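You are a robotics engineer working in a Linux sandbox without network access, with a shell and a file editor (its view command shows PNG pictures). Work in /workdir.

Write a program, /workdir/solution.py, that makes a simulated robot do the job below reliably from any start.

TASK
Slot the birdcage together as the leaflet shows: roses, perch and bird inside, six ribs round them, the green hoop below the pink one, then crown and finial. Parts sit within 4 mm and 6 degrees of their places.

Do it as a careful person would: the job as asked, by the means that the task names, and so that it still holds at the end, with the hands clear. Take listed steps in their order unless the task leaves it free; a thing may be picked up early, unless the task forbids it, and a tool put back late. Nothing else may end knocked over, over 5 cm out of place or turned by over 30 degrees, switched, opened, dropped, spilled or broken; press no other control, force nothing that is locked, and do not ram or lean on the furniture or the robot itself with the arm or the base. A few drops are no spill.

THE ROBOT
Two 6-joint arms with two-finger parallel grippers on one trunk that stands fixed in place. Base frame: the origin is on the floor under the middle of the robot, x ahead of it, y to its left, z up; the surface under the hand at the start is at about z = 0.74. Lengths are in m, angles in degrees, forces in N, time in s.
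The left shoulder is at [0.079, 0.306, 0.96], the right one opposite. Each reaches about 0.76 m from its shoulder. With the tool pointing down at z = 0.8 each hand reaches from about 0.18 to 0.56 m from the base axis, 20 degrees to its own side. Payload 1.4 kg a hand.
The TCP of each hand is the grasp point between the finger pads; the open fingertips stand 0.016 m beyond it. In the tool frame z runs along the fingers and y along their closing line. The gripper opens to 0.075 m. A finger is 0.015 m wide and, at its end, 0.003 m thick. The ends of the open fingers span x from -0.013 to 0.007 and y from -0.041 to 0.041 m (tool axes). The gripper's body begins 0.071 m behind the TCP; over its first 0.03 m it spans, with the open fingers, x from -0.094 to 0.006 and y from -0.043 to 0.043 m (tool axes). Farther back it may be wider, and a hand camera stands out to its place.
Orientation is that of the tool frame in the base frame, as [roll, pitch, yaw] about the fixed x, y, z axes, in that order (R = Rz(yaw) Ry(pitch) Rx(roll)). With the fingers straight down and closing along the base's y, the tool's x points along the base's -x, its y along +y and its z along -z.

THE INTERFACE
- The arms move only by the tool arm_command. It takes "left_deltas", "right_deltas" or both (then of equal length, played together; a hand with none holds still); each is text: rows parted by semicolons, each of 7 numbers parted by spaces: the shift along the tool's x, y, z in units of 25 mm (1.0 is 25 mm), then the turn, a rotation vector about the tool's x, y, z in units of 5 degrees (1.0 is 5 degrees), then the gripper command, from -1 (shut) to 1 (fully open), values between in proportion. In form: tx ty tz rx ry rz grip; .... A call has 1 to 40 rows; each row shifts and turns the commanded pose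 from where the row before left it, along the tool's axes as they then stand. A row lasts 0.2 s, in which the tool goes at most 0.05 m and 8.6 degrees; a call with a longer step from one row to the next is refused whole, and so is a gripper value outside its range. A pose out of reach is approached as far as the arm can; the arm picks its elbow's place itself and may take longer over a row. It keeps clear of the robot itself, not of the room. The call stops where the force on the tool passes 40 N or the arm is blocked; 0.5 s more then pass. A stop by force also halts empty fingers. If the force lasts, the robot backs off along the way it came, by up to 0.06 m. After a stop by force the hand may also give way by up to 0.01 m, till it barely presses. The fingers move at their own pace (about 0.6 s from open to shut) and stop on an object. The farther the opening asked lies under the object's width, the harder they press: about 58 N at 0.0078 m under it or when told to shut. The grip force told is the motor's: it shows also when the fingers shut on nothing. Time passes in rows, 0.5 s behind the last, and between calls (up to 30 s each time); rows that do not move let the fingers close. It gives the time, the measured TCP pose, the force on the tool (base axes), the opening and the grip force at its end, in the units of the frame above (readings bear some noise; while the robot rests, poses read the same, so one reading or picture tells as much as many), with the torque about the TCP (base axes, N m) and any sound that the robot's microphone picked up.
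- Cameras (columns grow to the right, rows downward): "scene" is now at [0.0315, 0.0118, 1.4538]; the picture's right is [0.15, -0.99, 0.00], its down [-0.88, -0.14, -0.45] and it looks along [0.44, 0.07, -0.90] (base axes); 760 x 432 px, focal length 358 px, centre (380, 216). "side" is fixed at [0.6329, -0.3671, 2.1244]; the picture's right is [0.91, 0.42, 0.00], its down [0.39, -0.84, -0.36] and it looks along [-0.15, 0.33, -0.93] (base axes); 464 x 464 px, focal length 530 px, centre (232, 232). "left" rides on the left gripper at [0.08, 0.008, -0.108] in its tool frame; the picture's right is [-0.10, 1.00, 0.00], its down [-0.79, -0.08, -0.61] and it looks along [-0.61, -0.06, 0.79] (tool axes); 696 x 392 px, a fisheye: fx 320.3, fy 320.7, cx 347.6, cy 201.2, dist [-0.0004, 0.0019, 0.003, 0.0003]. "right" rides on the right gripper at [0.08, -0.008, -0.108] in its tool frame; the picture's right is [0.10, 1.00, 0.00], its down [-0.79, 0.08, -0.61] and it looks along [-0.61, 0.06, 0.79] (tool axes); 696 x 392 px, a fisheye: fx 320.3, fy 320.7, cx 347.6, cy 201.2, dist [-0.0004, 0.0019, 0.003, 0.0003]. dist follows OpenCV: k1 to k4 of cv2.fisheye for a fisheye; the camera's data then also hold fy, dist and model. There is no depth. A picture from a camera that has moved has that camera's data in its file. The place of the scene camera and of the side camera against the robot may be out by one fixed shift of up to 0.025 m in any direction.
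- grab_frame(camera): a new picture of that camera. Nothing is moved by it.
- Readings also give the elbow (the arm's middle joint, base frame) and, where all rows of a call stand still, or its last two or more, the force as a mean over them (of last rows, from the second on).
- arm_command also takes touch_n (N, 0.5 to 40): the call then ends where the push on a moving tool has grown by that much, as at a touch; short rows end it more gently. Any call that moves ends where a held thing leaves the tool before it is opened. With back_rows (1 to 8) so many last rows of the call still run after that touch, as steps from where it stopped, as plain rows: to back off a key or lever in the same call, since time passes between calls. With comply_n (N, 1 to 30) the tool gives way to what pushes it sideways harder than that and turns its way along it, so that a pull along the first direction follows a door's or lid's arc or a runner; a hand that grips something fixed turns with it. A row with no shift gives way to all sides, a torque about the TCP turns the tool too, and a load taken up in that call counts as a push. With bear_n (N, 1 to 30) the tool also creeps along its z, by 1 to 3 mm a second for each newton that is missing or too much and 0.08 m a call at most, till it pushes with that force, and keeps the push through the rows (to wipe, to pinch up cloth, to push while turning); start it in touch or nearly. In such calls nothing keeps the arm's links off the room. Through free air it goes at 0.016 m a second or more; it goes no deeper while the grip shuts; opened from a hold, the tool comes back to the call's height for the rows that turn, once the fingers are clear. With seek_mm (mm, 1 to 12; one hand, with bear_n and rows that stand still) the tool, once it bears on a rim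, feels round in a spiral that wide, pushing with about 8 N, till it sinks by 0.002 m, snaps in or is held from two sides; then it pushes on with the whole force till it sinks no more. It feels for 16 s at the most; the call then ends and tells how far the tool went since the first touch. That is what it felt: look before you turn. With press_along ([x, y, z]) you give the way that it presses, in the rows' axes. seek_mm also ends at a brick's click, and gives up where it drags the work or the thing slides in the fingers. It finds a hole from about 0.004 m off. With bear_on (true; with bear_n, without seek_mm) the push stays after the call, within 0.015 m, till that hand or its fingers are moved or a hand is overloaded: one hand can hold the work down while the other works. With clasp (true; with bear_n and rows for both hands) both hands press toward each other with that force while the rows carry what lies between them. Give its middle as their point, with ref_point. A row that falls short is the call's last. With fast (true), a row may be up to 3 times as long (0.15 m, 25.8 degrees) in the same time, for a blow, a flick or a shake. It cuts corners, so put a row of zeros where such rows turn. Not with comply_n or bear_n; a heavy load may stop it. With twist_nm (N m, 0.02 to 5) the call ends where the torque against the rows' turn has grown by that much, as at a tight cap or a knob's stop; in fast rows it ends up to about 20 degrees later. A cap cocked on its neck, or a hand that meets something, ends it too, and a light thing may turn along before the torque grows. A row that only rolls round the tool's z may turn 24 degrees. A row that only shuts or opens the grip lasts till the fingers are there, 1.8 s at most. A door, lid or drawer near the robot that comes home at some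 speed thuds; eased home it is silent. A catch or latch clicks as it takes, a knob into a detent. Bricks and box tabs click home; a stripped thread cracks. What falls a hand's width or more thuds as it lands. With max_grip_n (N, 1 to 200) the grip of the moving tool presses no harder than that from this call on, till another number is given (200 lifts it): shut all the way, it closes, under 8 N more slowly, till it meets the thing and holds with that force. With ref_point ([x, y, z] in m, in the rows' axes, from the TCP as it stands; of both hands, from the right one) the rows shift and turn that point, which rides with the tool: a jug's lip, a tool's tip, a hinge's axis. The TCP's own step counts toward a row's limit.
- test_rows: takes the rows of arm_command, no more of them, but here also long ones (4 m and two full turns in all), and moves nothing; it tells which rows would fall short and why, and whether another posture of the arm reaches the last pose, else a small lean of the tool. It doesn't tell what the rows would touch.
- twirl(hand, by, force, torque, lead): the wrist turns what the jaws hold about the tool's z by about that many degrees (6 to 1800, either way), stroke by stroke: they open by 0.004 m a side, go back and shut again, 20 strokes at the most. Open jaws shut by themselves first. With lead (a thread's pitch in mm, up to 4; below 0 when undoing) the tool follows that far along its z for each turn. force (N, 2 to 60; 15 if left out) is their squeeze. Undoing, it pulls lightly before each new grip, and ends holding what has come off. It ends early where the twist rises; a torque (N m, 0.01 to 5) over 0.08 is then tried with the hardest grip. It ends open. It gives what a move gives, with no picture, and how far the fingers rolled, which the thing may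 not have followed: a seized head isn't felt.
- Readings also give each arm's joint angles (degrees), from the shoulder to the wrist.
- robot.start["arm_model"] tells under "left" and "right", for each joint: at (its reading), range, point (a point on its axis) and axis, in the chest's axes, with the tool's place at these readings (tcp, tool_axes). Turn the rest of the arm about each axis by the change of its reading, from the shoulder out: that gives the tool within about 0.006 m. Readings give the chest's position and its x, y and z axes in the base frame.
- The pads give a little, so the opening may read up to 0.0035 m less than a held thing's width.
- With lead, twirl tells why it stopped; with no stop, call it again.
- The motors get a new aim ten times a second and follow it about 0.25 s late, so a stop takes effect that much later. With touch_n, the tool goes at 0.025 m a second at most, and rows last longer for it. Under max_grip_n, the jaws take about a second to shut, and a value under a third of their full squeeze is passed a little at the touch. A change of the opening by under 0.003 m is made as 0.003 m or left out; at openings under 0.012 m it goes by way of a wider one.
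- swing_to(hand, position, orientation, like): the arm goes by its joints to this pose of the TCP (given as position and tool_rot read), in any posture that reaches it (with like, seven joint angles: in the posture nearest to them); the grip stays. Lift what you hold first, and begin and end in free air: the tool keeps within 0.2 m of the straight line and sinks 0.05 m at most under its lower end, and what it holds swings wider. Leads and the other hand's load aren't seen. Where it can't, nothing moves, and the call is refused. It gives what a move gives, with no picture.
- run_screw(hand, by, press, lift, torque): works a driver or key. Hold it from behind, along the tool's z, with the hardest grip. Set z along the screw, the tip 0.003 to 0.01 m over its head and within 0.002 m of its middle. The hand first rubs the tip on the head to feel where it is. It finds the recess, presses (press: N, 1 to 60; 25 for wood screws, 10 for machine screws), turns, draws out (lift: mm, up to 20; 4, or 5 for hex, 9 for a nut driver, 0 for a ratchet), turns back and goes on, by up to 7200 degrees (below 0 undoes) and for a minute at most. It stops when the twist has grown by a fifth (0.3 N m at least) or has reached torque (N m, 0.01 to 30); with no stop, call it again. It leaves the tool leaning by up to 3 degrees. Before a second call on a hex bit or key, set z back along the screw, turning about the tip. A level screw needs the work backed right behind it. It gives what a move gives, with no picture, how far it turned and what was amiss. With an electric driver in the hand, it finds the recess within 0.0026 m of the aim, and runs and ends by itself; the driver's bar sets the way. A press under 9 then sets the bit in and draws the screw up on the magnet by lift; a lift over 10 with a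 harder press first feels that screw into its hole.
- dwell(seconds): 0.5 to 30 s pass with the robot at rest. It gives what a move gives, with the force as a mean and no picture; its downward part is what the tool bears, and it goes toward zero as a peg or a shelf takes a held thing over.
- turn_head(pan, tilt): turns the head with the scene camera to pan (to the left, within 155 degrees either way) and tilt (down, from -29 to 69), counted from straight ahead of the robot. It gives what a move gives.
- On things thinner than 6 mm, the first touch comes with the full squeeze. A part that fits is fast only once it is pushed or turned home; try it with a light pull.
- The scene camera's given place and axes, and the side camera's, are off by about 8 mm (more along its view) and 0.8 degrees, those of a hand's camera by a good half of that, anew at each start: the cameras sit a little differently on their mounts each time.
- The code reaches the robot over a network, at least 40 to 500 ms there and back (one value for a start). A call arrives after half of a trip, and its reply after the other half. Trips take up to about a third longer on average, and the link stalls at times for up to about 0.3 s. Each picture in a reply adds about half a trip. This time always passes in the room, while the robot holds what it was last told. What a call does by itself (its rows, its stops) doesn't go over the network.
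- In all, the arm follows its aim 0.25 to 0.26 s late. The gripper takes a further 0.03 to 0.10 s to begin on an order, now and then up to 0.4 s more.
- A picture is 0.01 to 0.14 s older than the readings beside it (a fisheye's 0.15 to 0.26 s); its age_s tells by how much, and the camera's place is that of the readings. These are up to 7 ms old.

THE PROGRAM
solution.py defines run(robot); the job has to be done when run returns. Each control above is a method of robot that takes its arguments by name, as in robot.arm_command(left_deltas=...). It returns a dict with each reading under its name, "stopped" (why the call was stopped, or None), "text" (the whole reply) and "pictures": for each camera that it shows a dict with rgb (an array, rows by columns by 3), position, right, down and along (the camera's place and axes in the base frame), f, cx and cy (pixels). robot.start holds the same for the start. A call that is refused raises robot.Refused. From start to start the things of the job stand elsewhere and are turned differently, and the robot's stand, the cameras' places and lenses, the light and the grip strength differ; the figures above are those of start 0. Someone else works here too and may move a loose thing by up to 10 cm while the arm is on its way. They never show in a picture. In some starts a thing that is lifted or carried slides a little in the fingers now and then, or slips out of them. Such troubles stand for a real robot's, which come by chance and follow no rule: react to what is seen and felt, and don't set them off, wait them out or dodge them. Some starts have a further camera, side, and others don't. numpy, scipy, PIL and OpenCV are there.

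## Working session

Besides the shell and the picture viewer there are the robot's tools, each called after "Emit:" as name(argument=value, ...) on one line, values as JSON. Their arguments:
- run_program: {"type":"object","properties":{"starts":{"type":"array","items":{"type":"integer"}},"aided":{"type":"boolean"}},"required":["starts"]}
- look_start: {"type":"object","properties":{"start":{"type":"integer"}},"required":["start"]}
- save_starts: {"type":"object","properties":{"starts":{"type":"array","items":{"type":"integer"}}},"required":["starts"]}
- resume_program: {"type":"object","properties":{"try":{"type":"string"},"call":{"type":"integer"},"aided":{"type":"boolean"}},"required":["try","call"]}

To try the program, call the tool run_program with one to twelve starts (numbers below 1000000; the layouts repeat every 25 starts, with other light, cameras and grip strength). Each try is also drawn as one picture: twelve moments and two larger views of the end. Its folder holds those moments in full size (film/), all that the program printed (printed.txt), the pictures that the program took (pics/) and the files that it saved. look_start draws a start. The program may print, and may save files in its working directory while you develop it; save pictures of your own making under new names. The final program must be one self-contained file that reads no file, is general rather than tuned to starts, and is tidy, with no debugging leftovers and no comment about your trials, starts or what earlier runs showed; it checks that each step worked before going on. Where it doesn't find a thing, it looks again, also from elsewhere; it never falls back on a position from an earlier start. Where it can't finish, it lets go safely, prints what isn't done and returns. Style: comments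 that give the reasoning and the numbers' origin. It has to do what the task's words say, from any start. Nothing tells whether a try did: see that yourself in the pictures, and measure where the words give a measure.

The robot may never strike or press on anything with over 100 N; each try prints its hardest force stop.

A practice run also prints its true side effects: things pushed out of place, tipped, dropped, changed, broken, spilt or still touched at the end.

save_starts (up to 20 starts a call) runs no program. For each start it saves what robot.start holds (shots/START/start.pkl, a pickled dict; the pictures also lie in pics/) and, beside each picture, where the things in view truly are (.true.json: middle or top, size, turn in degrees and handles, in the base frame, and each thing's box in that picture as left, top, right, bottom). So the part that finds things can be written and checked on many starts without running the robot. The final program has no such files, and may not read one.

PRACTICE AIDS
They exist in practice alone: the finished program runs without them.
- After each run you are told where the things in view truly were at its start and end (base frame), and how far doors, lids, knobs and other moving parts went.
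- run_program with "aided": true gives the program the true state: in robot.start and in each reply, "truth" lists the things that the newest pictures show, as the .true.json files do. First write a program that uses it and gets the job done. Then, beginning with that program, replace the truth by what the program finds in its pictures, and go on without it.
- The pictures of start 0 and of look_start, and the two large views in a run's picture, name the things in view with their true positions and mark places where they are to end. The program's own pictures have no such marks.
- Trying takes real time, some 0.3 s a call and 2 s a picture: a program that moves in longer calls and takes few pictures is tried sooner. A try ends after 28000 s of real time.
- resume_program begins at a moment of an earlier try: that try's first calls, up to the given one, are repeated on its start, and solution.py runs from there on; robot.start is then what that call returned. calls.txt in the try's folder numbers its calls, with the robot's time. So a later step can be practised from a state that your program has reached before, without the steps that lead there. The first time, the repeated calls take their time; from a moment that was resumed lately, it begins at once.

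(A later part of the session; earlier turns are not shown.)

```bash
cd /workdir; cat src/j_find.py
```

```text
# ----------------------------------------------------------------------------------------------
# Finding loose parts: patches of a part's colour, then every way that it can lie, then its outline
# ----------------------------------------------------------------------------------------------

MAIN_COLOUR = {"rose": "rose", "perch": "gold", "bird": "blue", "rib": "white", "green hoop": "green",
               "pink hoop": "pink", "crown": "gold", "finial": "white"}

# The turns in which each shape comes to rest on a level top. The bird's round body lets it roll a long way over.
RESTS = {"rose": [Y * 0, Y * 61, Y * 145], "perch": [Y * 91, Y * 180], "finial": [Y * 0, Y * 90], "crown": [Y * 0],
         "bird": [X * side * roll for side in (-1, 1) for roll in (76, 90, 105, 120, 135)] + [Y * -46, Y * -160],
         "rib": [X * -90, X * 90], "green hoop": [Y * 0], "pink hoop": [Y * 0]}
PEG_DEPTH = {"rose": 8, "perch": 10, "bird": 8, "finial": 8}

Sighting = collections.namedtuple("Sighting", "score T covariance")
CONVINCING = 0.62       # a part in plain view scores 0.7 to 0.9, a patch that only has its colour under 0.6


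def evidence(view, pixels, colours, known, depth=0.0):
    """For each colour, from 0 to 1: how far these pixels show it rather than what is known to be there.

    Where something known stands nearer than depth, or an arm is in the way, nothing can be told: 0.4."""
    eye, rays, rgb = view.T[:3, 3], view.rays(pixels), sample(view.balanced, pixels)
    ground = view.on_level(pixels, 0)
    expected = np.where(in_box(ground, MAT), COLOUR_NAMES.index("mat"), COLOUR_NAMES.index("wood"))
    nearest = np.full(len(rays), np.inf)
    for solid, T in [*known, *view.screens]:
        distance, colour = solid.cast(T, eye, rays)
        expected, nearest = np.where(distance < nearest, colour, expected), np.minimum(distance, nearest)
    blind = (nearest < depth) | ~view.shows(pixels) | behind_balls(eye, rays, np.inf, view.arms)
    usual = likeness(rgb, expected)
    return [np.where(blind, 0.4, (likeness(rgb, c) + 0.04) / (likeness(rgb, c) + usual + 0.16)) for c in colours]


def patches(view, kind, known):
    """The middles of the patches on the table that have a part's colour and about its size, largest first."""
    solid, colour = SOLIDS[kind], COLOUR_NAMES.index(MAIN_COLOUR[kind])
    v, u = np.nonzero(likeness(cv2.GaussianBlur(view.balanced, (0, 0), 0.8), colour) > 0.4)
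    ground = view.on_level(np.c_[u, v], 10)
    keep = in_box(ground, (TABLE_FRONT - 30, LEAFLET_FRONT, -650, 650))
    keep[keep] = evidence(view, np.c_[u, v][keep], [colour], known)[0] > 0.6
    mask = np.zeros((view.height, view.width), np.uint8)
    mask[v[keep], u[keep]] = 1
    mask = cv2.morphologyEx(cv2.morphologyEx(mask, cv2.MORPH_OPEN, np.ones((2, 2))), cv2.MORPH_CLOSE, np.ones((5, 5)))
    _, _, stats, middles = cv2.connectedComponentsWithStats(mask)
    mm = np.linalg.norm(view.on_level(middles[1:], 10) - view.T[:3, 3], axis=1) / view.f[0]
    share = stats[1:, 4] * mm ** 2 / (len(solid.skin()) * 2.5 ** 2 / 5)       # a shape shows about a fifth of its skin
    fits = (share > 0.15) & (share < 6) & (mm < 2.6) & (stats[1:, 4] > 12)
    return middles[1:][fits][np.argsort(-share[fits])]


def rest_poses(kind, view, pixel):
    """Every way in which a part can lie with its middle seen at this pixel, and whether the ground there is level."""
    solid, eye, ray = SOLIDS[kind], view.T[:3, 3], view.rays(pixel)
    large, level = solid.radius > 50, 0.0
    for _ in range(2):
        spot = view.on_level(pixel, level + (3 if large else 12))
        around = support_under(spot + solid.radius * np.outer([0.3, 0.6, 0.9], heading(np.arange(0, 360, 10))).reshape(-1, 3))
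        level = np.percentile(around, 96 if large else 50)
    poses = []
    for rest in RESTS[kind]:
        standing = kind in ROUND and rest[1] % 180 == 0
        height = -((solid.all_corners - solid.middle) @ turn(rest)[2]).min()
        middle = eye + ray * (level + height - eye[2]) / ray[2]
        for yaw in range(0, 1 if standing else 180 if "hoop" in kind else 360, 6 if large else 15):
            R = turn(Z * yaw) @ turn(rest)
            poses.append(pose(R, middle - R @ solid.middle))
    return np.array(poses), np.ptp(around) == 0


def in_holes(kind, view, pixel):
    """The poses of a part that stands with its peg in one of the strip's holes and is seen at this pixel."""
    holes = [hole for hole in STRIP_HOLES if kind in PEG_DEPTH
             and np.linalg.norm(view.on_level(pixel, STRIP_TOP + SOLIDS[kind].middle[2]) - hole - SOLIDS[kind].middle) < 14]
    return [pose(turn(Z * yaw), hole) for hole in holes for yaw in range(0, 1 if kind in ROUND else 360, 15)]


class Cutout:
    """The evidence round one pixel on a coarse raster, against which a part's filled outline is scored."""

    def __init__(self, view, kind, pixel, known):
        self.view, self.solid, self.pixel = view, SOLIDS[kind], pixel
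        distance = np.linalg.norm(view.on_level(pixel, 10) - view.T[:3, 3])
        cell = 2.0 if self.solid.radius > 50 else 1.2                          # mm
        self.step, self.half = cell * view.f[0] / distance, int(1.3 * self.solid.radius / cell) + 5
        self.slack, self.weight = int(0.6 * self.solid.radius / cell), 1 / distance
        grid = np.mgrid[-self.half - self.slack:self.half + self.slack + 1, -self.half - self.slack:self.half + self.slack + 1]
        self.main = COLOUR_NAMES.index(MAIN_COLOUR[kind])
        self.colours = sorted(set(self.solid.colours))
        maps = evidence(view, pixel + self.step * grid[::-1].reshape(2, -1).T, self.colours, known, distance - 25)
        self.maps = {c: m.reshape(grid[0].shape).astype(np.float32) for c, m in zip(self.colours, maps)}

    def score(self, T, slide=True):
        """How well the part at T covers the evidence, 0 to 1, and T slid along the ground to where it does so best."""
        solid, size = self.solid, 2 * self.half + 1
        spots = (self.view.pixels(carry(T, solid.all_corners)) - self.pixel) / self.step + self.half
        pieces = np.split(np.int32(spots * 8), np.cumsum([len(c) for c in solid.corners])[:-1])
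        label = np.zeros((size, size), np.uint8)
        for k in np.argsort(-np.linalg.norm(carry(T, solid.middles) - self.view.T[:3, 3], axis=1)):
            cv2.fillConvexPoly(label, cv2.convexHull(pieces[k]), int(solid.colours[k]) + 1, shift=3)
        rim = (cv2.dilate(label, np.ones((7, 7), np.uint8)) > 0) & (label == 0)
        i = j = self.slack
        if slide:
            stencil = np.float32(label == self.main + 1) - 0.5 * np.float32(rim)
            j, i = cv2.minMaxLoc(cv2.matchTemplate(self.maps[self.main], stencil, cv2.TM_CCORR))[3]
        maps = {c: m[i:i + size, j:j + size] for c, m in self.maps.items()}
        # The small pieces of another colour tell which way a part points, so they count double.
        weights = {c: (label == c + 1) * (1 if c == self.main else 2) for c in self.colours}
        score = (sum(np.sum(weights[c] * maps[c]) for c in self.colours)
                 / (sum(map(np.sum, weights.values())) + np.sum(np.maximum(maps[self.main][rim] - 0.3, 0)) + 1))
        height = carry(T, solid.middle)[2]
        there = self.view.on_level(self.pixel + self.step * np.array([[j - self.slack, i - self.slack], [0, 0]]), height)
        return score, shifted(T, there[0] - there[1])


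def about_middle(solid, T, mm, degrees):
    """A covariance given about a part's middle, told about its origin."""
    return spread_at(spread_of(mm, degrees), -T[:3, :3] @ solid.middle)


def seen_by(views, point):
    return [view for view in views if unhidden(view, point[None], view.screens, 25)[0]]


def sight_at(views, kind, pixel, known, hunches=()):
    """The likeliest pose of a part at a pixel of the first view, judged in all. hunches: poses it is thought to have."""
    solid, view = SOLIDS[kind], views[0]
    cutout, (poses, level) = Cutout(view, kind, pixel, known), rest_poses(kind, view, pixel)
    trials = [(*cutout.score(T), 0.5 if level else 3.0) for T in poses]
    trials += [(*cutout.score(T, False), 0.3) for T in in_holes(kind, view, pixel)]
    trials = [t for t in sorted(trials, key=lambda t: -t[0])[:24] if t[0] > 0.3]
    if not trials and not hunches:
        return Sighting(0.0, None, None)
    middle = carry(hunches[0] if hunches else trials[0][1], solid.middle)
    others = [Cutout(v, kind, v.pixels(middle), known) for v in seen_by(views[1:], middle)[:2]]

    def joint(score, T):
        return np.average([score] + [c.score(T, False)[0] for c in others], weights=[c.weight for c in (cutout, *others)])

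    chosen = []
    for _, T, give in sorted(trials, key=lambda t: -joint(*t[:2])):
        if len(chosen) < 4 and all(difference(kind, T, U)[1] > 25 or g != give for U, g in chosen):
            chosen.append((T, give))
    found = []
    for T, give in [*chosen, *((T, 1.0) for T in hunches)]:
        tip = 8 if kind == "bird" or give > 1 else 2.5
        fit = fit_solid(solid, T, about_middle(solid, T, [3, 3, give], [tip, tip, 8]),
                        [c.view for c in (cutout, *others)], known, tries=500)
        corners = carry(fit.T, solid.all_corners)
        score = (fit.support + joint(cutout.score(fit.T, False)[0], fit.T)) / 2
        found.append(Sighting(score * ((corners[:, 2] - ground_under(corners)).min() > -8), fit.T, fit.covariance))
    return max(found, key=lambda s: s.score)


def sightings(views, kind, known, wanted):
    """Up to so many parts of a kind that the views show and that aren't among the known things."""
    spots = [(np.linalg.norm(view.on_level(pixel, 10) - view.T[:3, 3]), k, pixel)
             for k, view in enumerate(views) for pixel in patches(view, kind, known)[:6]]
    found = []
    for _, k, pixel in sorted(spots, key=lambda s: s[0]):
        middles = [carry(s.T, SOLIDS[kind].middle) for s in found]
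        if any(np.linalg.norm(views[k].on_level(pixel, m[2]) - m) < SOLIDS[kind].radius for m in middles):
            continue
        sighting = sight_at([views[k], *views[:k], *views[k + 1:]], kind, pixel, known)
        if sighting.score > CONVINCING and all(difference(kind, sighting.T, s.T)[0] > 15 for s in found):
            found.append(sighting)
        if sum(s.score > CONVINCING + 0.15 for s in found) >= wanted:
            break
    return sorted(found, key=lambda s: -s.score)[:wanted]


def floor_shift(views, floor):
    """Roughly how far the cage's floor lies from this pose: where a white disc with no white round it fits best."""
    cells = np.mgrid[-60:61, -60:61].transpose(1, 2, 0) * 4.0
    points, white = np.c_[cells.reshape(-1, 2) + floor[:2, 3], np.full(121 * 121, FLOOR_TOP)], 0
    for view in views:
        rgb = sample(view.balanced, view.pixels(points))
        white += unhidden(view, points, view.screens) * (likeness(rgb, COLOUR_NAMES.index("white")) - 0.5)
    radius = np.linalg.norm(cells[35:-35, 35:-35], axis=-1)
    stencil = np.select([radius < FLOOR_RADIUS, radius < 100], [1.0, -1.0])
    j, i = cv2.minMaxLoc(cv2.matchTemplate(np.float32(white.reshape(121, 121)), np.float32(stencil), cv2.TM_CCORR))[3]
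    return np.r_[cells[i + 25, j + 25], 0]


def difference(kind, A, B):
    """How many mm and degrees lie between two poses of a part, not counting turns that leave it the same."""
    middle = SOLIDS[kind].middle
    apart = np.linalg.norm(carry(A, middle) - carry(B, middle))
    if kind in ROUND:
        return apart, angle_between(A[:3, 2], B[:3, 2])
    return apart, min(np.linalg.norm(step_between(A, B @ twin)[3:]) for twin in twins(kind))
```

```bash
cd /workdir; sed -n 1,420p src/l_job.py
```

```text
# ----------------------------------------------------------------------------------------------
# The job
# ----------------------------------------------------------------------------------------------

TOUCH = 10              # N; the force that the motors tell wanders by about 4
PRESENT = 0.45          # the support of an outline that is there is 0.5 to 0.9, of one that isn't under 0.3


class Part:
    """T is where it is (None if that isn't known); place is the number of the place that it fills, if any."""

    def __init__(self, kind):
        self.kind, self.solid, self.T, self.place, self.views = kind, SOLIDS[kind], None, None, []
        self.amiss = False      # it was put in, has been shut in, and no longer looks right


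class Hold:
    """A part in a hand. P is its pose in the tool, rest the turn in which it lay."""

    def __init__(self, hand, part, P, grasp, width):
        self.hand, self.part, self.P, self.width = hand, part, P, width
        self.grasp_width, self.rest = grasp.width, part.T[:3, :3]
        self.worth, self.plain = 1.0, True      # how well its outline fitted last time, and whether it could be made out
        self.troubles = 0

    def stance(self):
        return Stance(0.0, self.hand, Grasp(inverse(self.P), max(self.grasp_width, round(self.width)), 0.0), None, None, None)


# Base frame. Parked, a hand is high and to its own side; from the lookouts the cameras cover the table between them.
PARKED = {hand: pose(tool_turn(0, 10), [290, side * 380, 1010]) for hand, side in zip(HANDS, (1, -1))}
LOOKOUTS = [(260, 180, 0, -12), (260, 400, 0, -12), (330, 60, -60, 0), (420, 330, -70, 10), (400, 250, 60, 0), (260, 20, 0, -8)]


PATIENCE = 3000         # s; three times what the job takes when all goes well


class Job:
    def __init__(self, robot):
        self.rig, self.hold = Rig(robot), None
        self.parts = [Part(kind) for kind, _ in PLACES]
        self.failed = []        # tool poses from which something didn't work
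        self.last_pick = None   # the tool pose from which a part was last picked up
        self.audit_due = False

    # -- What stands where ---------------------------------------------------------------------

    def things(self, *but):
        if self.hold:
            self.hold.part.T = self.rig.tool(self.hold.hand) @ self.hold.P
        return self.rig.fixtures() + [(p.solid, p.T) for p in self.parts if p.T is not None and p not in but]

    def wobbly(self):
        """The parts that stand on the tips of their pegs. A touch topples them, and then they may roll off the table."""
        return [p for p in self.parts if p.kind in PEG_DEPTH and p.T is not None and p.T[2, 2] > 0.99 and p.T[2, 3] < 10]

    def room(self, *but, other_arm=None):
        halos = [(p.solid, shifted(p.T, 3 * heading(a))) for p in self.wobbly() if p not in but for a in range(0, 360, 90)]
        return Room(self.rig.board, self.things(*but) + halos, other_arm)

    def cage(self):
        return [(FLOOR, self.rig.floor)] + [(part.solid, part.T) for part in self.placed()]

    def look(self, camera):
        return self.rig.look(camera, self.things(), self.cage())

    def filling(self, number):
        """The part that fills a place, or None."""
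        return next((part for part in self.parts if number is not None and part.place == number), None)

    def target(self, number):
        """A place, set by the part that bears it where that one has play in its own seat."""
        kind, T = PLACES[number]
        bearer = self.filling(BEARER.get(kind))
        place = self.rig.floor @ T
        return pose(place[:3, :3], carry(bearer.T, (T - PLACES[bearer.place][1])[:3, 3])) if bearer else place

    def seated(self, number, T):
        kind, place = PLACES[number][0], self.target(number)
        apart, turned = difference(kind, place, T)
        if kind not in PEGGED:
            return apart < 3.5 and turned < 5
        # A peg that is all the way down is in its hole, which holds it upright; only the bird can still face amiss.
        askew = abs(step_between(place, T)[5]) if kind == "bird" else 0
        return abs(T[2, 3] - place[2, 3]) < 2.8 and apart < 6 and turned < 12 and askew < 4.5

    def vacant(self, kind, T):
        return all(part.T is None or difference(kind, part.T, T)[0] > 15 for part in self.parts if part.kind == kind)

    def placed(self):
        return sorted((part for part in self.parts if part.place is not None), key=lambda part: part.place)

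    def in_cage(self, part):
        return np.hypot(*(part.T - self.rig.floor)[:2, 3]) < SLOT_RADIUS + 10 and part.T[2, 2] > 0.9

    def move_cage(self, move):
        self.rig.floor = move @ self.rig.floor
        for part in self.placed():
            part.T = move @ part.T

    def fit_cage(self, views, *tries):
        """Each try gives the mm and degrees by which the cage may be off, and the support that will do. Returns whether one does."""
        rig, things = self.rig, self.things()
        outlines = [(view, marks_outline(FLOOR_MARKS, rig.floor, view, things)) for view in views]
        # The parts have play in their seats, so it takes a good sight of the floor itself to tell a small move.
        least = 1.2 if sum(len(marks[0]) for _, marks in outlines) > 120 else 4.0
        outlines += [(view, landmark_outline(solid, T, view, things)) for view in views for solid, T in self.cage()]
        for mm, degrees, enough in tries:
            spread = spread_at(spread_of([mm, mm, 0.01], [0.01, 0.01, degrees]), -rig.floor[:3, 3])
            fit = fit_move(outlines, np.eye(4), spread, 5, 500)
            if fit.support > enough and fit.count > 100:
                move = nudged(np.eye(4), step_between(np.eye(4), fit.T) * [1, 1, 0, 0, 0, 1])
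                slots = carry(rig.floor, heading(SLOT_ANGLES) * SLOT_RADIUS)
                if np.linalg.norm(carry(move, slots) - slots, axis=1).max() > least:
                    self.move_cage(move)
                return True
        return False

    def follow_cage(self, views):
        """The floor lies loose, and a few newtons slide it. Moves it, with all that is in, to where close views show it."""
        views = [view for view in views if view.located and np.linalg.norm((view.T - self.rig.floor)[:3, 3]) < 450]
        if views and not self.fit_cage(views, (2.5, 1.5, LOCATED), (12, 6, PRESENT)):
            jump = pose(p=floor_shift(views, self.rig.floor))
            if np.linalg.norm(jump[:3, 3]) > 20:
                self.move_cage(jump)
                if not self.fit_cage(views, (6, 10, LOCATED)):
                    self.move_cage(inverse(jump))

    # -- Getting about -------------------------------------------------------------------------

    def go(self, hand, goal, opening=None, roundabout=True):
        """Takes a hand to goal if there is a way past everything as it stands. Returns whether there is."""
        rig, carried = self.rig, [self.hold.part] if self.hold and self.hold.hand == hand else []
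        room = self.room(*carried, other_arm=rig.balls(OTHER[hand]))
        load = (self.hold.part.solid, self.hold.P) if carried else None
        if room.clearance(hand, goal[None], opening or rig.opening(hand), load)[0] < -2:
            return False
        if opening and room.clearance(hand, goal[None], rig.opening(hand))[0] < 3 and opening < rig.opening(hand) - 3:
            rig.set_jaws(hand, opening)
        way = find_way(room, hand, rig.tool(hand), goal, rig.opening(hand), load, roundabout)
        if way is None:
            return False
        # The arm cuts corners by up to half a row's length, so it slows down where there is little room.
        gaps = minimum_filter1d(room.clearance(hand, way, rig.opening(hand), load), 3)
        stopped = rig.follow(hand, way, pace=np.clip(1.8 * gaps, 14, 40), opening=opening)
        if stopped:
            raise Trouble("the %s hand was stopped on its way: %s" % (hand, stopped))
        return True

    def park(self, hand):
        """Returns whether the hand is out of the way."""
        goal = inverse(self.rig.board) @ PARKED[hand]
        return np.abs(step_between(self.rig.tool(hand), goal)).max() < 15 or self.go(hand, goal)

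    def travel(self, hand, goal, opening=None):
        """Like go, but rather than be gone round, the other hand makes way if it is empty."""
        if not self.go(hand, goal, opening, roundabout=False):
            if not self.hold or self.hold.hand == hand:
                self.park(OTHER[hand])
            if not self.go(hand, goal, opening):
                raise Trouble("there is no clear way for the %s hand" % hand)

    def make_room(self, hand, poses):
        """Parks the other hand if it stands near any of these poses of this one."""
        gaps = gaps_to_arm(*arm_balls(hand, self.rig.board, np.array(poses), WIDEST), self.rig.balls(OTHER[hand]))
        if gaps.min() < 25 and not self.park(OTHER[hand]):
            raise Trouble("the %s hand can't get out of the way" % OTHER[hand])

    def watch(self, hand, points, but=(), holder_poses=()):
        """Brings an empty hand to where it sees these points. Returns whether it got there."""
        rig, other = self.rig, OTHER[hand]
        poses = np.array([rig.tool(other), *holder_poses])
        centres, radii = arm_balls(other, rig.board, poses, rig.opening(other) + SPARE)
        room = self.room(other_arm=(centres.reshape(-1, 3), np.tile(radii, len(poses))))
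        screens = self.things(*but) + [(gripper_solid(round(rig.opening(other))), poses[min(1, len(poses) - 1)]),
                                       (BEAM, inverse(rig.board))]
        across = points.mean(0) - carry(poses[1], MOUNT[other][:3, 3]) if len(holder_poses) else None
        balls = centres[0, radii > 20], radii[radii > 20]
        goals = vantages(room, hand, rig.tool(hand), points, screens, balls, across, self.failed)[:3]
        for goal, roundabout in [*((goal, False) for goal in goals), *((goal, True) for goal in goals)]:
            with self.remembering(goal):
                if np.abs(step_between(rig.tool(hand), goal)).max() < 12 or self.go(hand, goal, None, roundabout):
                    return True
        return False

    def close_views(self, parts):
        """Pictures of these parts from both hands, as far as each can get a sight of them."""
        points = np.vstack([carry(part.T, part.solid.skin(5.0)) for part in parts])
        return [self.look(hand) for hand in HANDS if self.watch(hand, points[::len(points) // 300 + 1], parts)]

    # -- Finding -------------------------------------------------------------------------------

    def lost(self, kind=None):
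        return [p for p in self.parts if p.T is None and kind in (None, p.kind)]

    def loose(self, kind):
        return [p for p in self.parts if p.kind == kind and p.place is None and p.T is not None]

    def spot(self, views):
        """Looks for all lost parts in these views: first where they are laid out or belong, then anywhere."""
        views = [view for view in views if view.located]
        self.follow_cage(views)
        open_places = [(kind, self.target(number)) for number, (kind, _) in enumerate(PLACES) if not self.filling(number)]
        due = [(kind, T) for kind, T in open_places if kind == open_places[0][0]]
        for kind, T in [*(("rib", T) for T in IN_RACK), *ON_RAILS.items(), *due]:
            if self.lost(kind) and self.vacant(kind, T):
                fit = fit_solid(SOLIDS[kind], T, spread_of([1, 1, 0.3], [0.7, 0.7, 1]), views, self.things(), tries=300)
                if fit.count > 40 and fit.support > PRESENT:
                    self.lost(kind)[0].T = fit.T
        # Big parts come first, so that they aren't taken for small ones of their colour.
        for kind in ("green hoop", "pink hoop", "crown", "bird", "rose", "perch", "rib", "finial"):
            lost = self.lost(kind)
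            for part, sighting in zip(lost, sightings(views, kind, self.things(), len(lost)) if lost else ()):
                part.views = sorted(views, key=lambda view: np.linalg.norm((view.T - sighting.T)[:3, 3]))
                part.T = at_rest(kind, sighting.T, part.views[0].T[:3, 3])

    def search(self, kind=None, earlier=()):
        """Looks from one place after another till all parts, or one of this kind, are found. Returns whether they are."""
        def lookouts():
            for hand in 2 * HANDS:      # one may stand in the other's way at first
                self.park(hand)
            yield [self.look(camera) for camera in (*HANDS, "scene")] + list(earlier)
            for x, y, towards, tilt in LOOKOUTS:
                views = []
                for hand, side in zip(HANDS, (1, -1)):
                    with contextlib.suppress(Trouble):
                        goal = pose(tool_turn(side * towards, tilt), [x, side * y, 965])
                        self.travel(hand, inverse(self.rig.board) @ goal, WIDEST)
                        views.append(self.look(hand))
                yield views

        missing = len(self.lost(kind))
        for views in lookouts():
            self.spot(views)
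            if len(self.lost(kind)) < (missing if kind else 1):
                return True
        return False

    def sight(self, part, views):
        """Finds the part anew in close pictures, near where it was thought to be. Returns whether it is there."""
        kind, solid, known = part.kind, part.solid, self.things(part)
        middle, large = carry(part.T, solid.middle), solid.radius > 50
        earlier = [] if large else seen_by(part.views, middle)[:1]        # a second view tells the depth
        found = fit_solid(solid, part.T, about_middle(solid, part.T, [2, 2, 0.7], 2), views + earlier, known)
        if found.support < (PRESENT if large else 0.8):
            showing = seen_by(views, middle)
            tries = [sight_at(showing + more, kind, showing[0].pixels(middle), known, [part.T])
                     for more in ([earlier, []] if earlier else [[]]) if showing]
            found = next((s for s in tries if s.score > max(CONVINCING - 0.05, tries[-1].score - 0.06)), None)
        if found is None or not views:
            part.T = None
            self.spot(views)
            return False
        part.T, part.views = at_rest(kind, found.T, views[0].T[:3, 3]), views
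        return True

    # -- Holding -------------------------------------------------------------------------------

    def check_grip(self):
        if self.rig.opening(self.hold.hand) < self.hold.width / 2:
            raise Trouble("the %s has left the fingers" % self.hold.part.kind)

    def underside(self):
        return carry(self.rig.tool(self.hold.hand) @ self.hold.P, self.hold.part.solid.all_corners)[:, 2].min()

    def measure(self, *watchers):
        """Finds the held part's pose in the hand, from the hand's own camera and any watchers'. Returns the views."""
        rig, hold, part = self.rig, self.hold, self.hold.part
        self.check_grip()
        own, *others = taken = [self.look(hand) for hand in (hold.hand, *watchers)]
        others, screens = [view for view in others if view.located], taken[-1].screens
        if others and not own.located:
            # The hand's own camera has no mat in view, so the part, as the watcher sees it, tells where the hand is.
            spread = rig.doubt(hold.hand, part.T[:3, 3]) + spread_of(1.5, 1)
            seen = fit_solid(part.solid, part.T, spread, others, self.things(part))
            if seen.support > PRESENT:
                noise = spread_at(seen.covariance, seen.T[:3, :3] @ inverse(hold.P)[:3, 3]) + spread_of(1, 0.7)
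                rig.correct(hold.hand, own, seen.T @ inverse(hold.P), noise)
                screens = own.screens
            else:
                others = []
        for view in taken:
            view.screens = screens
        self.fit_held(own.tool, [own, *others])
        return taken

    def fit_held(self, tool, views):
        """Between flat pads a part can slide along them and pivot about their closing line, but hardly do more."""
        hold, part, known = self.hold, self.hold.part, self.things(self.hold.part)
        # The finial's egg fits however it is pivoted, so its peg makes only a small difference, which takes two views to trust.
        keen = part.kind == "finial" and len(views) > 1
        if part.kind == "rib":
            # Its sides lie flat on the pads; fit after fit from one place would heap up a slant that isn't there.
            closing = max([*hold.P[:3, :2].T, *-hold.P[:3, :2].T], key=Y.dot)
            hold.P = nudged(hold.P, np.r_[0, 0, 0, turn_of(swing(closing, Y)) / 2], Z * 7)

        def fit(pivot, mm, degrees, depth=1.0):
            T, pads = tool @ nudged(hold.P, np.r_[0, 0, 0, 0, pivot, 0], Z * 7), carry(tool, Z * 7)
            sight = unit(pads - views[0].T[:3, 3])
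            squash = block_diag(np.eye(3) - (1 - depth) * np.outer(sight, sight), np.eye(3))
            spread = squash @ spread_of(mm, degrees, tool[:3, :3]) @ squash
            # Without a swell, a shape that is 0.2 mm too thin would be taken to be 3 mm nearer.
            return fit_solid(HELD_FINIAL if keen else part.solid, T, spread_at(spread, T[:3, 3] - pads), views, known, swell=0.6)

        def worth(f):
            return (f.support + f.weakest) / 2      # a view along the pads can't see a pivot, and mustn't outvote one that does

        def merit(f):
            return worth(f) - (0.3 if keen else 1) * (0.07 + 0.004 * min(difference(part.kind, f.T, tool @ hold.P)[1], 25))

        loose = 0.5 if part.solid.radius > 50 else 1.0
        # One camera alone tells the distance so badly that a small part would creep along its sight from fit to fit.
        best = fit(0, [1.2, 0.7, 1.2], np.array([2, 3, 2]) * loose, 0.2 if len(views) == 1 else 1.0)
        if worth(best) < (0.7 if keen else np.clip(hold.worth - 0.08, 0.55, 0.7)):
            pivots = (0, -20, 20, -40, 40) if keen else (0, -20 * loose, 20 * loose)
            wider = [fit(pivot, [4, 1, 4], np.array([5, 9, 5]) * loose) for pivot in pivots]
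            if max(f.support for f in [best, *wider]) < PRESENT:
                wider += [fit(pivot, [5, 1, 5], [6, 9, 6]) for pivot in (-90, -65, -40, -20, 20, 40, 65, 90)]
            best = max(wider, key=merit) if max(map(merit, wider)) > worth(best) else best
        if best.support > 0.3 and best.count > 30:
            hold.P, hold.worth = inverse(tool) @ best.T, worth(best)
        part.T, hold.plain = tool @ hold.P, best.support > 0.3 or best.count < 60

    def check_sight(self):
        if not self.hold.plain:
            raise Trouble("it can't be made out how the %s lies in the fingers" % self.hold.part.kind)

    def close_on(self, part, stance):
        """From the stand-off, goes in along the fingers and shuts them. Returns the new hold."""
        rig, hand, tool = self.rig, stance.hand, stance.tool
        rig.settle(hand, stand_off(stance), 2.0)
        if rig.move(hand, tool, pace=5, touch_n=TOUCH) and np.linalg.norm(step_between(rig.tool(hand), tool)[:3]) > 3:
            rig.shift(hand, 25 * stance.away)
            raise Trouble("the %s hand met something on its way in to the %s" % (hand, part.kind))
        rig.settle(hand, tool, 1.5, tries=2)
        if part.kind == "rib" and abs(part.T[2, 1]) > 0.85 and stance.grasp.width > RIB_THICKNESS and not self.hold:
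            # A rib that lies flat is 4 mm high, and the arm errs by as much. So the fingertips feel for what it lies on,
            # aiming 9 mm under its middle, and then all but stop pressing.
            up = part.T[:3, 1] * np.sign(part.T[2, 1])
            depth = ((part.T[:3, 3] - carry(rig.tool(hand), FINGERTIP)) @ up).max()
            rig.shift(hand, -Z * max(9 - depth, 0), pace=3, pressing=True)
            rig.withdraw(hand, -2 * Z)
        # Jaws that shut fast or hard on a small round thing can shoot it across the room; under 8 N they shut slowly.
        for force in [200] if part.solid.radius > 50 else [7, 25 if part.kind == "bird" else 200]:
            rig.set_jaws(hand, 0, force)
            width = rig.opening(hand)
            if not 0.65 * stance.grasp.width - 0.9 < width < stance.grasp.width + 6:        # the pads give a little
                rig.set_jaws(hand, stance.opening)
                rig.shift(hand, STAND_OFF * stance.away)
                raise Trouble("the fingers shut to %.0f mm on the %s" % (width, part.kind))
        # Shutting draws the part and the hand together along the closing line.
        P = inverse(rig.tool(hand)) @ part.T
        off = (P @ inverse(inverse(tool) @ part.T))[1, 3]
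        return Hold(hand, part, shifted(P, -Y * off), stance.grasp, width)

    def pick(self, part, stance):
        """Returns without the part if it turns out to lie otherwise than was planned for."""
        rig, hand, planned = self.rig, stance.hand, part.T
        self.make_room(hand, [stance.tool, stand_off(stance)])
        self.travel(hand, stand_off(stance), stance.opening)
        views, skin = [self.look(hand)], carry(planned, part.solid.skin(5.0))
        if unhidden(views[0], skin, views[0].screens).mean() < (0.15 if part.solid.radius > 50 else 0.6):
            views[:0] = [self.look(OTHER[hand])] if self.watch(OTHER[hand], skin, [part], [rig.tool(hand), stance.tool]) else []
        if not self.sight(part, views):
            raise Trouble("the %s is no longer where it was" % part.kind)
        apart, turned = difference(part.kind, planned, part.T)
        if apart > 7 or turned > 12:
            return
        # The hand follows the part's shift and its turn about the vertical; a fitted lean is too unsure to follow.
        twin = min(twins(part.kind), key=lambda t: np.linalg.norm(step_between(planned, part.T @ t)[3:]))
        part.T, pads = part.T @ twin, carry(stance.tool, Z * 7)
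        step = np.r_[carry(part.T @ inverse(planned), pads) - pads, 0, 0, step_between(planned, part.T)[5]]
        tool = nudged(stance.tool, step, pads)
        tools = moved([tool] * 4, np.outer(range(4), Z))
        gaps = self.room(part).clearance(hand, tools, stance.opening)
        if gaps.max() < 0.5:
            raise Trouble("the fingers have no room at the %s" % part.kind)
        tool = tools[np.argmax(gaps > min(2.0, gaps.max() - 0.3))]
        self.hold, part.place, part.views = self.close_on(part, stance._replace(tool=tool)), None, []
        if rig.shift(hand, Z * max(PICK_LIFT, FREE[part.kind] if self.in_cage(part) else 0), pace=8):
            raise Trouble("the %s could not be lifted" % part.kind)
        self.measure()

    def let_go(self, stance):
        hand, self.hold.part.T = self.hold.hand, self.rig.tool(self.hold.hand) @ self.hold.P
        self.rig.set_jaws(hand, stance.opening)
        self.hold = None
        if self.rig.shift(hand, STAND_OFF * stance.away, pace=10):
            raise Trouble("the %s hand was stopped as it backed off" % hand)

    def hand_over(self, meeting):
        rig, hold, taker = self.rig, self.hold, meeting.taker
        part, grasp_pose = hold.part, inverse(meeting.giver_tool @ hold.P) @ taker.tool
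        self.make_room(hold.hand, [meeting.giver_tool])
        self.travel(hold.hand, meeting.giver_tool)
        self.travel(taker.hand, stand_off(taker), taker.opening)
        planned = hold.P
        view = self.measure(taker.hand)[1]
        self.check_sight()
        if np.linalg.norm(carry(hold.P @ grasp_pose, Z * 7) - carry(planned @ grasp_pose, Z * 7)) > 6:
            return
        # What counts is where the part is as the taker sees it, whatever is amiss with either arm's place.
        fit = fit_solid(part.solid, part.T, about_middle(part.solid, part.T, 2.5, 1), [view], self.things(part))
        part.T = fit.T if fit.support > PRESENT else part.T
        new_hold = self.close_on(part, taker._replace(tool=part.T @ grasp_pose))
        new_hold.rest = hold.rest
        rig.set_jaws(hold.hand, min(hold.width + SPARE, WIDEST))
        self.hold = new_hold
        if rig.shift(hold.hand, -STAND_OFF * rig.tool(hold.hand)[:3, 2], pace=10):
            raise Trouble("the %s hand was stopped as it backed off" % hold.hand)
        self.measure(hold.hand)
        self.park(hold.hand)

    def set_down(self, stance):
        hand, part = stance.hand, self.hold.part
        self.make_room(hand, [stance.tool, stand_off(stance)])
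        self.travel(hand, shifted(stance.tool, Z * 15))
        self.measure()
        self.rig.shift(hand, -Z * (self.underside() + 0.5), pace=3, touch_n=TOUCH, pressing=True)
        if self.underside() > 10:
```

```bash
cd /workdir; sed -n 420,800p src/l_job.py
```

```text
        if self.underside() > 10:
            raise Trouble("the %s doesn't come down onto the mat" % part.kind)
        self.let_go(stance)
        self.sight(part, [self.look(hand)])

    # -- Putting in ----------------------------------------------------------------------------

    def push(self, height):
        """Lowers the held part from this height over its place, step by step; if it sticks, lifts it back.

        The arm strays by a millimetre as it sets off, and a peg sticks on a rim from that far off. So the hand goes
        6 mm in, which is 3 N on a peg that has stuck, and stirs. Whenever it stays too high it stirs once more, wider
        and further back, since a stuck peg skates the way that the fingers point."""
        rig, hand, kind = self.rig, self.hold.hand, self.hold.part.kind
        top, back = rig.reading(hand)[2, 3], -2 * rig.tool(hand)[:3, 2] * [1, 1, 0]
        circle, first = heading(np.arange(0, 361, 45)), height - ENTRY[kind] + 6

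        def sunk():
            return top - rig.reading(hand)[2, 3]

        # A hoop that catches on a rib tilts in the fingers unfelt, so it is looked at before it goes far.
        last = height + 2.5 if kind in PEGGED else min(height + 2.5, first + 7)
        depths = np.linspace(first, last, int((last - first) / 8) + 2)
        for step, depth in zip(np.diff(depths, prepend=0), depths):
            stir = [*(2.5 * circle - Z * step), -Z * step] if depth == first else []
            rig.shift(hand, -Z * step, *stir, pace=2.5, pressing=True)
            if sunk() < min(depth, height) - 3:
                rig.shift(hand, *(back + (4.5 if depth == first else 2.5) * circle), 0 * Z, pace=2.5, pressing=True)
                if sunk() < min(depth, height) - 3.5:
                    return rig.withdraw(hand, Z * sunk())

    def insert(self, number, stance):
        """Lowers the held part into its place, measuring before and after each push, and lets go once it is home."""
        rig, hold, hand = self.rig, self.hold, stance.hand
        part, kind, place = hold.part, hold.part.kind, stance.tool @ inverse(stance.grasp.G)
        entry, bearer, twin = ENTRY[kind], self.filling(BEARER.get(kind)), inverse(self.target(number)) @ place
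        tip = -Z * entry * (kind in PEGGED)
        poses = [shifted(stance.tool, Z * (entry + 2)), stance.tool, stand_off(stance), shifted(stance.tool, Z * FREE[kind])]
        self.make_room(hand, poses)
        self.travel(hand, poses[-1])
        near_tip = part.solid.skin(5.0)[part.solid.skin(5.0)[:, 2] < 12]
        watched = self.watch(OTHER[hand], carry(shifted(place, Z * (entry + 2)), near_tip), [part], poses)
        watchers = [OTHER[hand]] * watched

        def tool_for(height, aside=np.zeros(3)):
            R = (place @ inverse(hold.P))[:3, :3]
            if kind in ROUND:
                R = swing((rig.tool(hand) @ hold.P)[:3, 2], Z) @ rig.tool(hand)[:3, :3]
            return pose(R, place[:3, 3] + Z * height + aside - R @ hold.P[:3, 3])

        def give_up(why):
            self.failed += [rig.tool(watcher) for watcher in watchers]      # it may be in the way, or see badly from there
            if rig.blocked:
                with contextlib.suppress(Trouble):
                    self.park(OTHER[hand])
            rig.withdraw(hand, Z * (max(FREE[kind] - height, 0) + 2 * rig.force(hand)))     # the arm gives 2 mm a newton
            raise Trouble("the %s %s" % (kind, why))

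        pushes = corrections = presses = centrings = 0
        rig.blocked = False
        for _ in range(20):
            views = self.measure(*watchers)
            self.follow_cage(views)
            if bearer:
                fit = self.refit(bearer, views, [1, 1, 0.3], 1)
                bearer.T = fit.T if fit.support > PRESENT else bearer.T
            place = self.target(number) @ twin
            height, off = part.T[2, 3] - place[2, 3], (carry(part.T, tip) - place[:3, 3]) * [1, 1, 0]
            lean, aside = difference(kind, place, part.T)[1], heading(140.0 * pushes) * 1.2 * (pushes >= 2)
            is_in = height < entry - 3 and np.linalg.norm(off) < (6 if height < 2.5 else 4)
            if not hold.plain:
                give_up("can't be made out in the fingers")
            elif is_in and height < 1.3 + 1.2 * min(presses, 2):
                # The ribs have play in their slots, so what rests on them is drawn to the middle before it is let go.
                drift = (part.T - rig.floor)[:3, 3] * [1, 1, 0]
                if kind in ("rose", "perch", "bird", "rib") or centrings == 2 or np.linalg.norm(drift) < 1.4:
                    break
                centrings += 1
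                rig.shift(hand, -1.2 * drift, pace=2, pressing=True)
            elif rig.blocked:
                give_up("is out of reach as it is held")
            elif pushes + presses >= 6 or lean > 15:
                give_up("doesn't go into its place")
            elif rig.force(hand) > 2 * TOUCH or corrections >= 2 and height > entry + 6:
                give_up("meets something over its place")
            elif is_in:
                presses += 1
                rig.move(hand, tool_for(-2.5), pace=3, touch_n=2 * TOUCH, pressing=True)
            elif height < entry + 0.5:
                # It may be in touch, and would drag the cage along if it went sideways now.
                rig.withdraw(hand, Z * (entry + 3 - height))
            elif not self.has_room(np.array([tool_for(0), tool_for(entry + 2.5)])):
                give_up("has turned too far in the fingers")
            elif height < entry + 5.5 and lean < 4 and np.linalg.norm(off - aside) < 1.0 + 0.3 * corrections:
                pushes, corrections = pushes + 1, 0
                self.push(height)
            else:
                corrections += 1
                goal = tool_for(entry + 2.5, aside)
                if rig.move(hand, goal, pace=5 if height < entry + 20 else 10, touch_n=1.5 * TOUCH) is None:
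                    rig.settle(hand, goal, 0.6, carry(hold.P, tip), 2)
        else:
            give_up("doesn't come to stand over its place")
        self.let_go(stance)
        views = [self.look(camera) for camera in (hand, *watchers)]
        if difference(kind, place, self.target(number))[1] < 5:
            self.verify(part, number, views)
        else:
            part.T = self.refit(part, views, 2, 2).T        # a stopover, from which it is taken again next

    def has_room(self, tools):
        hand = self.hold.hand
        return (joints_for(hand, self.rig.board @ tools)[1].min() > 0
                and self.room(self.hold.part).clearance(hand, tools, self.hold.width + 4).min() > -1)

    def refit(self, part, views, mm, degrees):
        views, known = [view for view in views if view.located], self.things(part)
        fit = fit_solid(part.solid, part.T, spread_of(mm, degrees), views, known)
        if "hoop" in part.kind and fit.support < 0.85:
            # Its ring fits however it is turned; only with the tabs in the right place do these find their edges too.
            turned = [fit_solid(part.solid, fit.T @ pose(turn(Z * yaw)), spread_of(0.5, [0.5, 0.5, 5]), views, known, rounds=3, tries=100)
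                      for yaw in range(12, 180, 12)]
            best = max(turned, key=lambda f: f.support * f.count)
            if best.support * best.count > 1.05 * fit.support * fit.count:
                return best
        return fit

    def verify(self, part, number, views):
        fit = self.refit(part, views, 2, 2)
        if fit.support < 0.3:
            part.T = None
            raise Trouble("the %s is not to be seen in its place" % part.kind)
        part.T = fit.T
        if not self.seated(number, part.T):
            raise Trouble("the %s sits %.0f mm and %.0f degrees off its place"
                          % (part.kind, *difference(part.kind, self.target(number), part.T)))
        part.place = number
        self.audit_due |= number in (4, len(PLACES) - 1)      # before the ribs shut the inside in, and at the end

    def audit(self):
        """Looks over all that is in. What has been knocked out counts as loose again, unless it can't be got at."""
        placed, self.audit_due = self.placed(), False
        if placed:
            views = self.close_views(placed)
            self.follow_cage(views)
            for part in placed:
                fit = self.refit(part, views, 1.5, [2, 2, 8 if part.kind == "bird" else 2])
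                if fit.count > 60:
                    part.amiss = fit.support < 0.3 or not self.seated(part.place, fit.T)
                    part.T = fit.T if fit.support > PRESENT else part.T
                    if part.amiss and not self.filling(SHUT_IN_BY.get(part.kind)):
                        print("The %s is out of its place again." % part.kind)
                        part.T, part.place, part.amiss = part.T if fit.support > 0.3 else None, None, False

    # -- Deciding what to do next --------------------------------------------------------------

    def grudge(self, stance):
        return 2 * sum(near_any(np.array(self.failed).reshape(-1, 4, 4), stance.tool, 20, 20))

    def picks(self, part):
        """The stances for picking a part up. Those that failed before, and those blinded by the beam, come later."""
        room, middle, beam = self.room(part), carry(part.T, part.solid.middle), [(BEAM, inverse(self.rig.board))]

        def cost(stance):
            blind = not in_sight(carry(stand_off(stance), MOUNT[stance.hand][:3, 3]), middle[None], beam, ((), ()))[0]
            return stance.cost + 2 * blind + self.grudge(stance)

        # Where room is short, a narrow margin has to do, or a hold 2 mm higher up.
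        found = next(filter(None, (either_hand(room, part.kind, shifted(part.T, Z * up), PICK_LIFT, GRASPS[part.kind], margin)
                                   for up, margin in ((0, 0.7), (0, 0.3), (2, 0.3), (2, 0.0)))), [])
        return sorted((s._replace(cost=cost(s)) for s in found), key=lambda s: s.cost)

    def placings(self, number, room, grasps, margins=(1.0, 0.4), stopovers=()):
        """The stances for filling a place, or else one of the stopovers, best first."""
        kind, place = PLACES[number][0], self.target(number)
        poses, extras = map(np.array, zip(*[(place @ twin, 0.0) for twin in twins(kind)], *stopovers))
        found = next(filter(None, (either_hand(room, kind, place, FREE[kind], grasps, margin, inverse(place) @ poses)
                                   for margin in margins)), [])
        which = [np.abs(poses - s.tool @ inverse(s.grasp.G)).sum((1, 2)).argmin() for s in found]
        eyes = moved(np.reshape([s.tool @ MOUNT[s.hand] for s in found], (-1, 4, 4)), Z * ENTRY[kind])
        extras = extras[which] + blindness(eyes, poses[which, :3, 3])
        # A firm hold counts most here, and a camera below the fingers sees a peg best.
        return sorted((s._replace(cost=s.cost + 0.4 * s.grasp.cost ** 2 + max(s.tool[2, 0] + 0.6, 0) + self.grudge(s) + extra)
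                       for s, extra in zip(found, extras)), key=lambda s: s.cost)

    def stopovers(self, number, room, placings):
        """Where a part may be put in first and then be taken better: poses, each with the cost of the rest of the way.

        The bird may stand facing elsewhere. A rib may stand in another slot: no wrist can turn it from the rack to a far one."""
        kind = PLACES[number][0]
        if kind == "bird":
            return [(self.target(number) @ pose(turn(Z * yaw)), 4.5 + abs(yaw) / 90) for yaw in range(-165, 181, 15) if yaw]
        slots = [self.target(n) for n in range(number + 1, len(PLACES)) if kind == PLACES[n][0] == "rib"]
        slots = [T for T in slots if self.vacant(kind, T)]
        grasps = list({id(s.grasp): s.grasp for s in placings}.values())[:24]
        return [(T, onward[0]) for T in slots
                for onward in [direct_pick(either_hand(room, kind, T, FREE[kind], grasps), placings)] if onward]

    def in_the_way(self, part):
        """A wobbly part that this one would touch as it is lifted, or None."""
        swept = cKDTree(np.vstack([carry(part.T, part.solid.skin()) + Z * up for up in range(0, PICK_LIFT, 5)]))
        return next((other for other in self.wobbly() if part not in self.wobbly()
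                     and swept.query(carry(other.T, other.solid.skin()))[0].min() < 5), None)

    def plan_pick(self, number):
        """Which loose part to take for a place, and from which stance."""
        kind = PLACES[number][0]
        loose = sorted(self.loose(kind), key=lambda p: np.hypot(*p.T[:2, 3]))
        for other in filter(None, map(self.in_the_way, loose)):
            for stance in self.picks(other)[:1]:
                return other, stance
        room = self.room(*filter(self.in_cage, loose))
        placings = self.placings(number, room, GRASPS[kind])
        # A rib that isn't in the rack may be in the way, so it comes first. In the rack only the two end ones are free.
        free = [p for p in loose if not in_box(p.T[:3, 3], RACK)] or loose[::max(len(loose) - 1, 1)]
        choice = [(part, picks) for part in free for picks in [self.picks(part)] if picks]
        if not choice:
            self.sight(free[0], self.close_views(free[:1]))         # it may lie otherwise than it seemed to
            raise Trouble("neither hand can get at the %s" % kind)
        plans = [(99, choice[-1][1][0], choice[-1][0])]

        def consider(part, way, extra):
            plans.extend([(way[0] + extra, way[1], part)] if way else [])
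            plans.sort(key=lambda plan: plan[0])

        for part, picks in choice:
            consider(part, direct_pick(picks, placings), 0)
        stopovers = self.stopovers(number, room, placings) if plans[0][0] > 7 else []
        for part, picks in choice if stopovers else ():
            grasps = [s.grasp for s in best_of_each(picks).values()][:60]
            consider(part, direct_pick(picks, self.placings(number, room, grasps, stopovers=stopovers)), 1)
        if plans[0][0] > 9:
            (part, picks), room = choice[-1], self.room(choice[-1][0])
            if kind in ROUND:
                consider(part, find_relay(room, kind, picks, placings, [part.T[:3, :3]]), 2)
            if kind not in ("rose", "finial"):      # these are too small for two hands
                consider(part, find_meeting(room, kind, picks, placings, self.failed), 2)
        _, stance, part = plans[0]
        return part, stance

    @contextlib.contextmanager
    def remembering(self, tool):
        """Trouble in here counts against this pose of the tool in later plans."""
        try:
            yield
        except Trouble:
            self.failed.append(tool)
            raise

    def fetch(self, number):
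        for part in self.loose(PLACES[number][0]):
            if self.seated(number, part.T):
                # It has dropped into its place by itself.
                return self.verify(part, number, self.close_views([part]))
        part, stance = self.plan_pick(number)
        self.last_pick = stance.tool
        with self.remembering(stance.tool):
            self.pick(part, stance)

    def pass_on(self, number):
        """Takes the held part one step on: into its place if this hold serves there, else towards a hold that does."""
        hold, kind = self.hold, self.hold.part.kind
        if hold.troubles:
            self.follow_cage(self.measure())
        if hold.troubles >= 4:
            return self.put_down()
        room, held, relay, meeting = self.room(hold.part), hold.stance(), None, None
        due = kind == PLACES[number][0]                                 # if not, it was only in the way, and is set aside
        number = number if due else first_place(kind)

        def ways_in(stopovers=()):
            return [s for s in self.placings(number, room, [held.grasp], [0.4], stopovers) if due and s.hand == hold.hand]

        ready = ways_in()
        if not ready or ready[0].cost > 6.5:
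            placings = self.placings(number, room, GRASPS[kind])
            ready = ways_in(self.stopovers(number, room, placings))
        if not ready or ready[0].cost > (9 if kind == "rib" else 6.5):
            relay = find_relay(room, kind, [held], placings, [hold.rest], 0.4) if kind in ROUND else None
            meeting = None if relay else find_meeting(room, kind, [held], placings, self.failed)
            if not (ready or relay or meeting):
                meeting = find_meeting(room, kind, [held], go_betweens(kind, held, placings), self.failed)
        if relay and not (ready and ready[0].cost < relay.cost):
            self.failed.append(self.last_pick)
            self.set_down(relay.stance)
        elif meeting and not (ready and ready[0].cost < meeting.cost):
            with self.remembering(meeting.giver_tool):
                self.hand_over(meeting)
        elif ready:
            with self.remembering(ready[0].tool):
                self.insert(number, ready[0])
        else:
            self.put_down()

    def put_down(self):
        hold, kind, room = self.hold, self.hold.part.kind, self.room(self.hold.part)
        self.failed.append(self.last_pick)
        # A rib is hard to get up off the mat, so it goes back into the rack if it can.
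        slots = [T for T in IN_RACK if kind == "rib" and hold.troubles < 7 and self.vacant(kind, T)]
        returns = [s for T in slots for s in stances(room, hold.hand, kind, T, FREE[kind], [hold.stance().grasp], 0.4)]
        if returns:
            stance = min(returns, key=lambda s: s.cost + self.grudge(s))
            with self.remembering(stance.tool):
                return self.insert(first_place(kind), stance)
        stance = find_put_down(room, hold.hand, kind, hold.P, min(hold.width + SPARE, WIDEST))
        if stance is None:
            raise Trouble("there is nowhere to put the %s down" % kind)
        self.set_down(stance)

    def regain(self):
        """After trouble: finds out whether the part is still in the hand."""
        self.audit_due = True
        if self.hold:
            self.hold.troubles += 1
            try:
                self.check_grip()
            except Trouble:
                hand, part, T, self.hold = self.hold.hand, self.hold.part, self.rig.tool(self.hold.hand) @ self.hold.P, None
                self.rig.set_jaws(hand, 20)
                # It may have come to stand right under the fingers, so the hand leaves as if it had.
                points = carry(T, part.solid.skin(5.0))
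                part.T = shifted(T, -Z * max((points[:, 2] - support_under(points)).min(), 0))
                with contextlib.suppress(Trouble):
                    self.park(hand)
                part.T = None

    def assemble(self):
        """Works at the first empty place, one step at a time, till all are filled or one can't be."""
        steps, vain_searches = collections.Counter(), collections.Counter()
        while self.rig.reply["clock"] < PATIENCE and not any(map(self.rig.is_stuck, HANDS)):
            number = next((n for n in range(len(PLACES)) if not self.filling(n)), None)
            kind = None if number is None else PLACES[number][0]
            steps[number] += 1
            try:
                if steps[number] > 30:
                    return
                elif self.hold:
                    self.pass_on(number)
                elif kind and self.lost(kind) and vain_searches[kind] < (1 if self.loose(kind) else 3):
                    vain_searches[kind] += not self.search(kind)
                elif self.audit_due:
                    self.audit()
                elif self.loose(kind):
                    self.fetch(number)
                else:
                    return
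            except (Trouble, self.rig.robot.Refused, np.linalg.LinAlgError) as trouble:
                print("Trying again, as", trouble)
                self.regain()

    def finish(self):
        """Leaves both hands empty and clear of the work."""
        with contextlib.suppress(Trouble):
            if self.hold:
                self.put_down()
        if self.hold:
            # There is no planned spot for it, so it is lowered till it touches and left there.
            hand = self.hold.hand
            with contextlib.suppress(Trouble):
                self.rig.shift(hand, -Z * self.hold.part.T[2, 3], pace=5, touch_n=TOUCH / 2, pressing=True)
                self.let_go(Stance(0, hand, None, None, min(self.hold.width + SPARE, WIDEST), -self.rig.tool(hand)[:3, 2]))
        for hand in 2 * HANDS:
            with contextlib.suppress(Trouble):
                self.park(hand)


def run(robot):
    job = Job(robot)
    with contextlib.suppress(Trouble):
        job.search(earlier=job.rig.first_views)
    job.assemble()
    job.finish()
    missing = [kind for number, (kind, _) in enumerate(PLACES) if not job.filling(number) or job.filling(number).amiss]
    print("Not in place: " + ", ".join(missing) if missing else "The birdcage is together.")
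```

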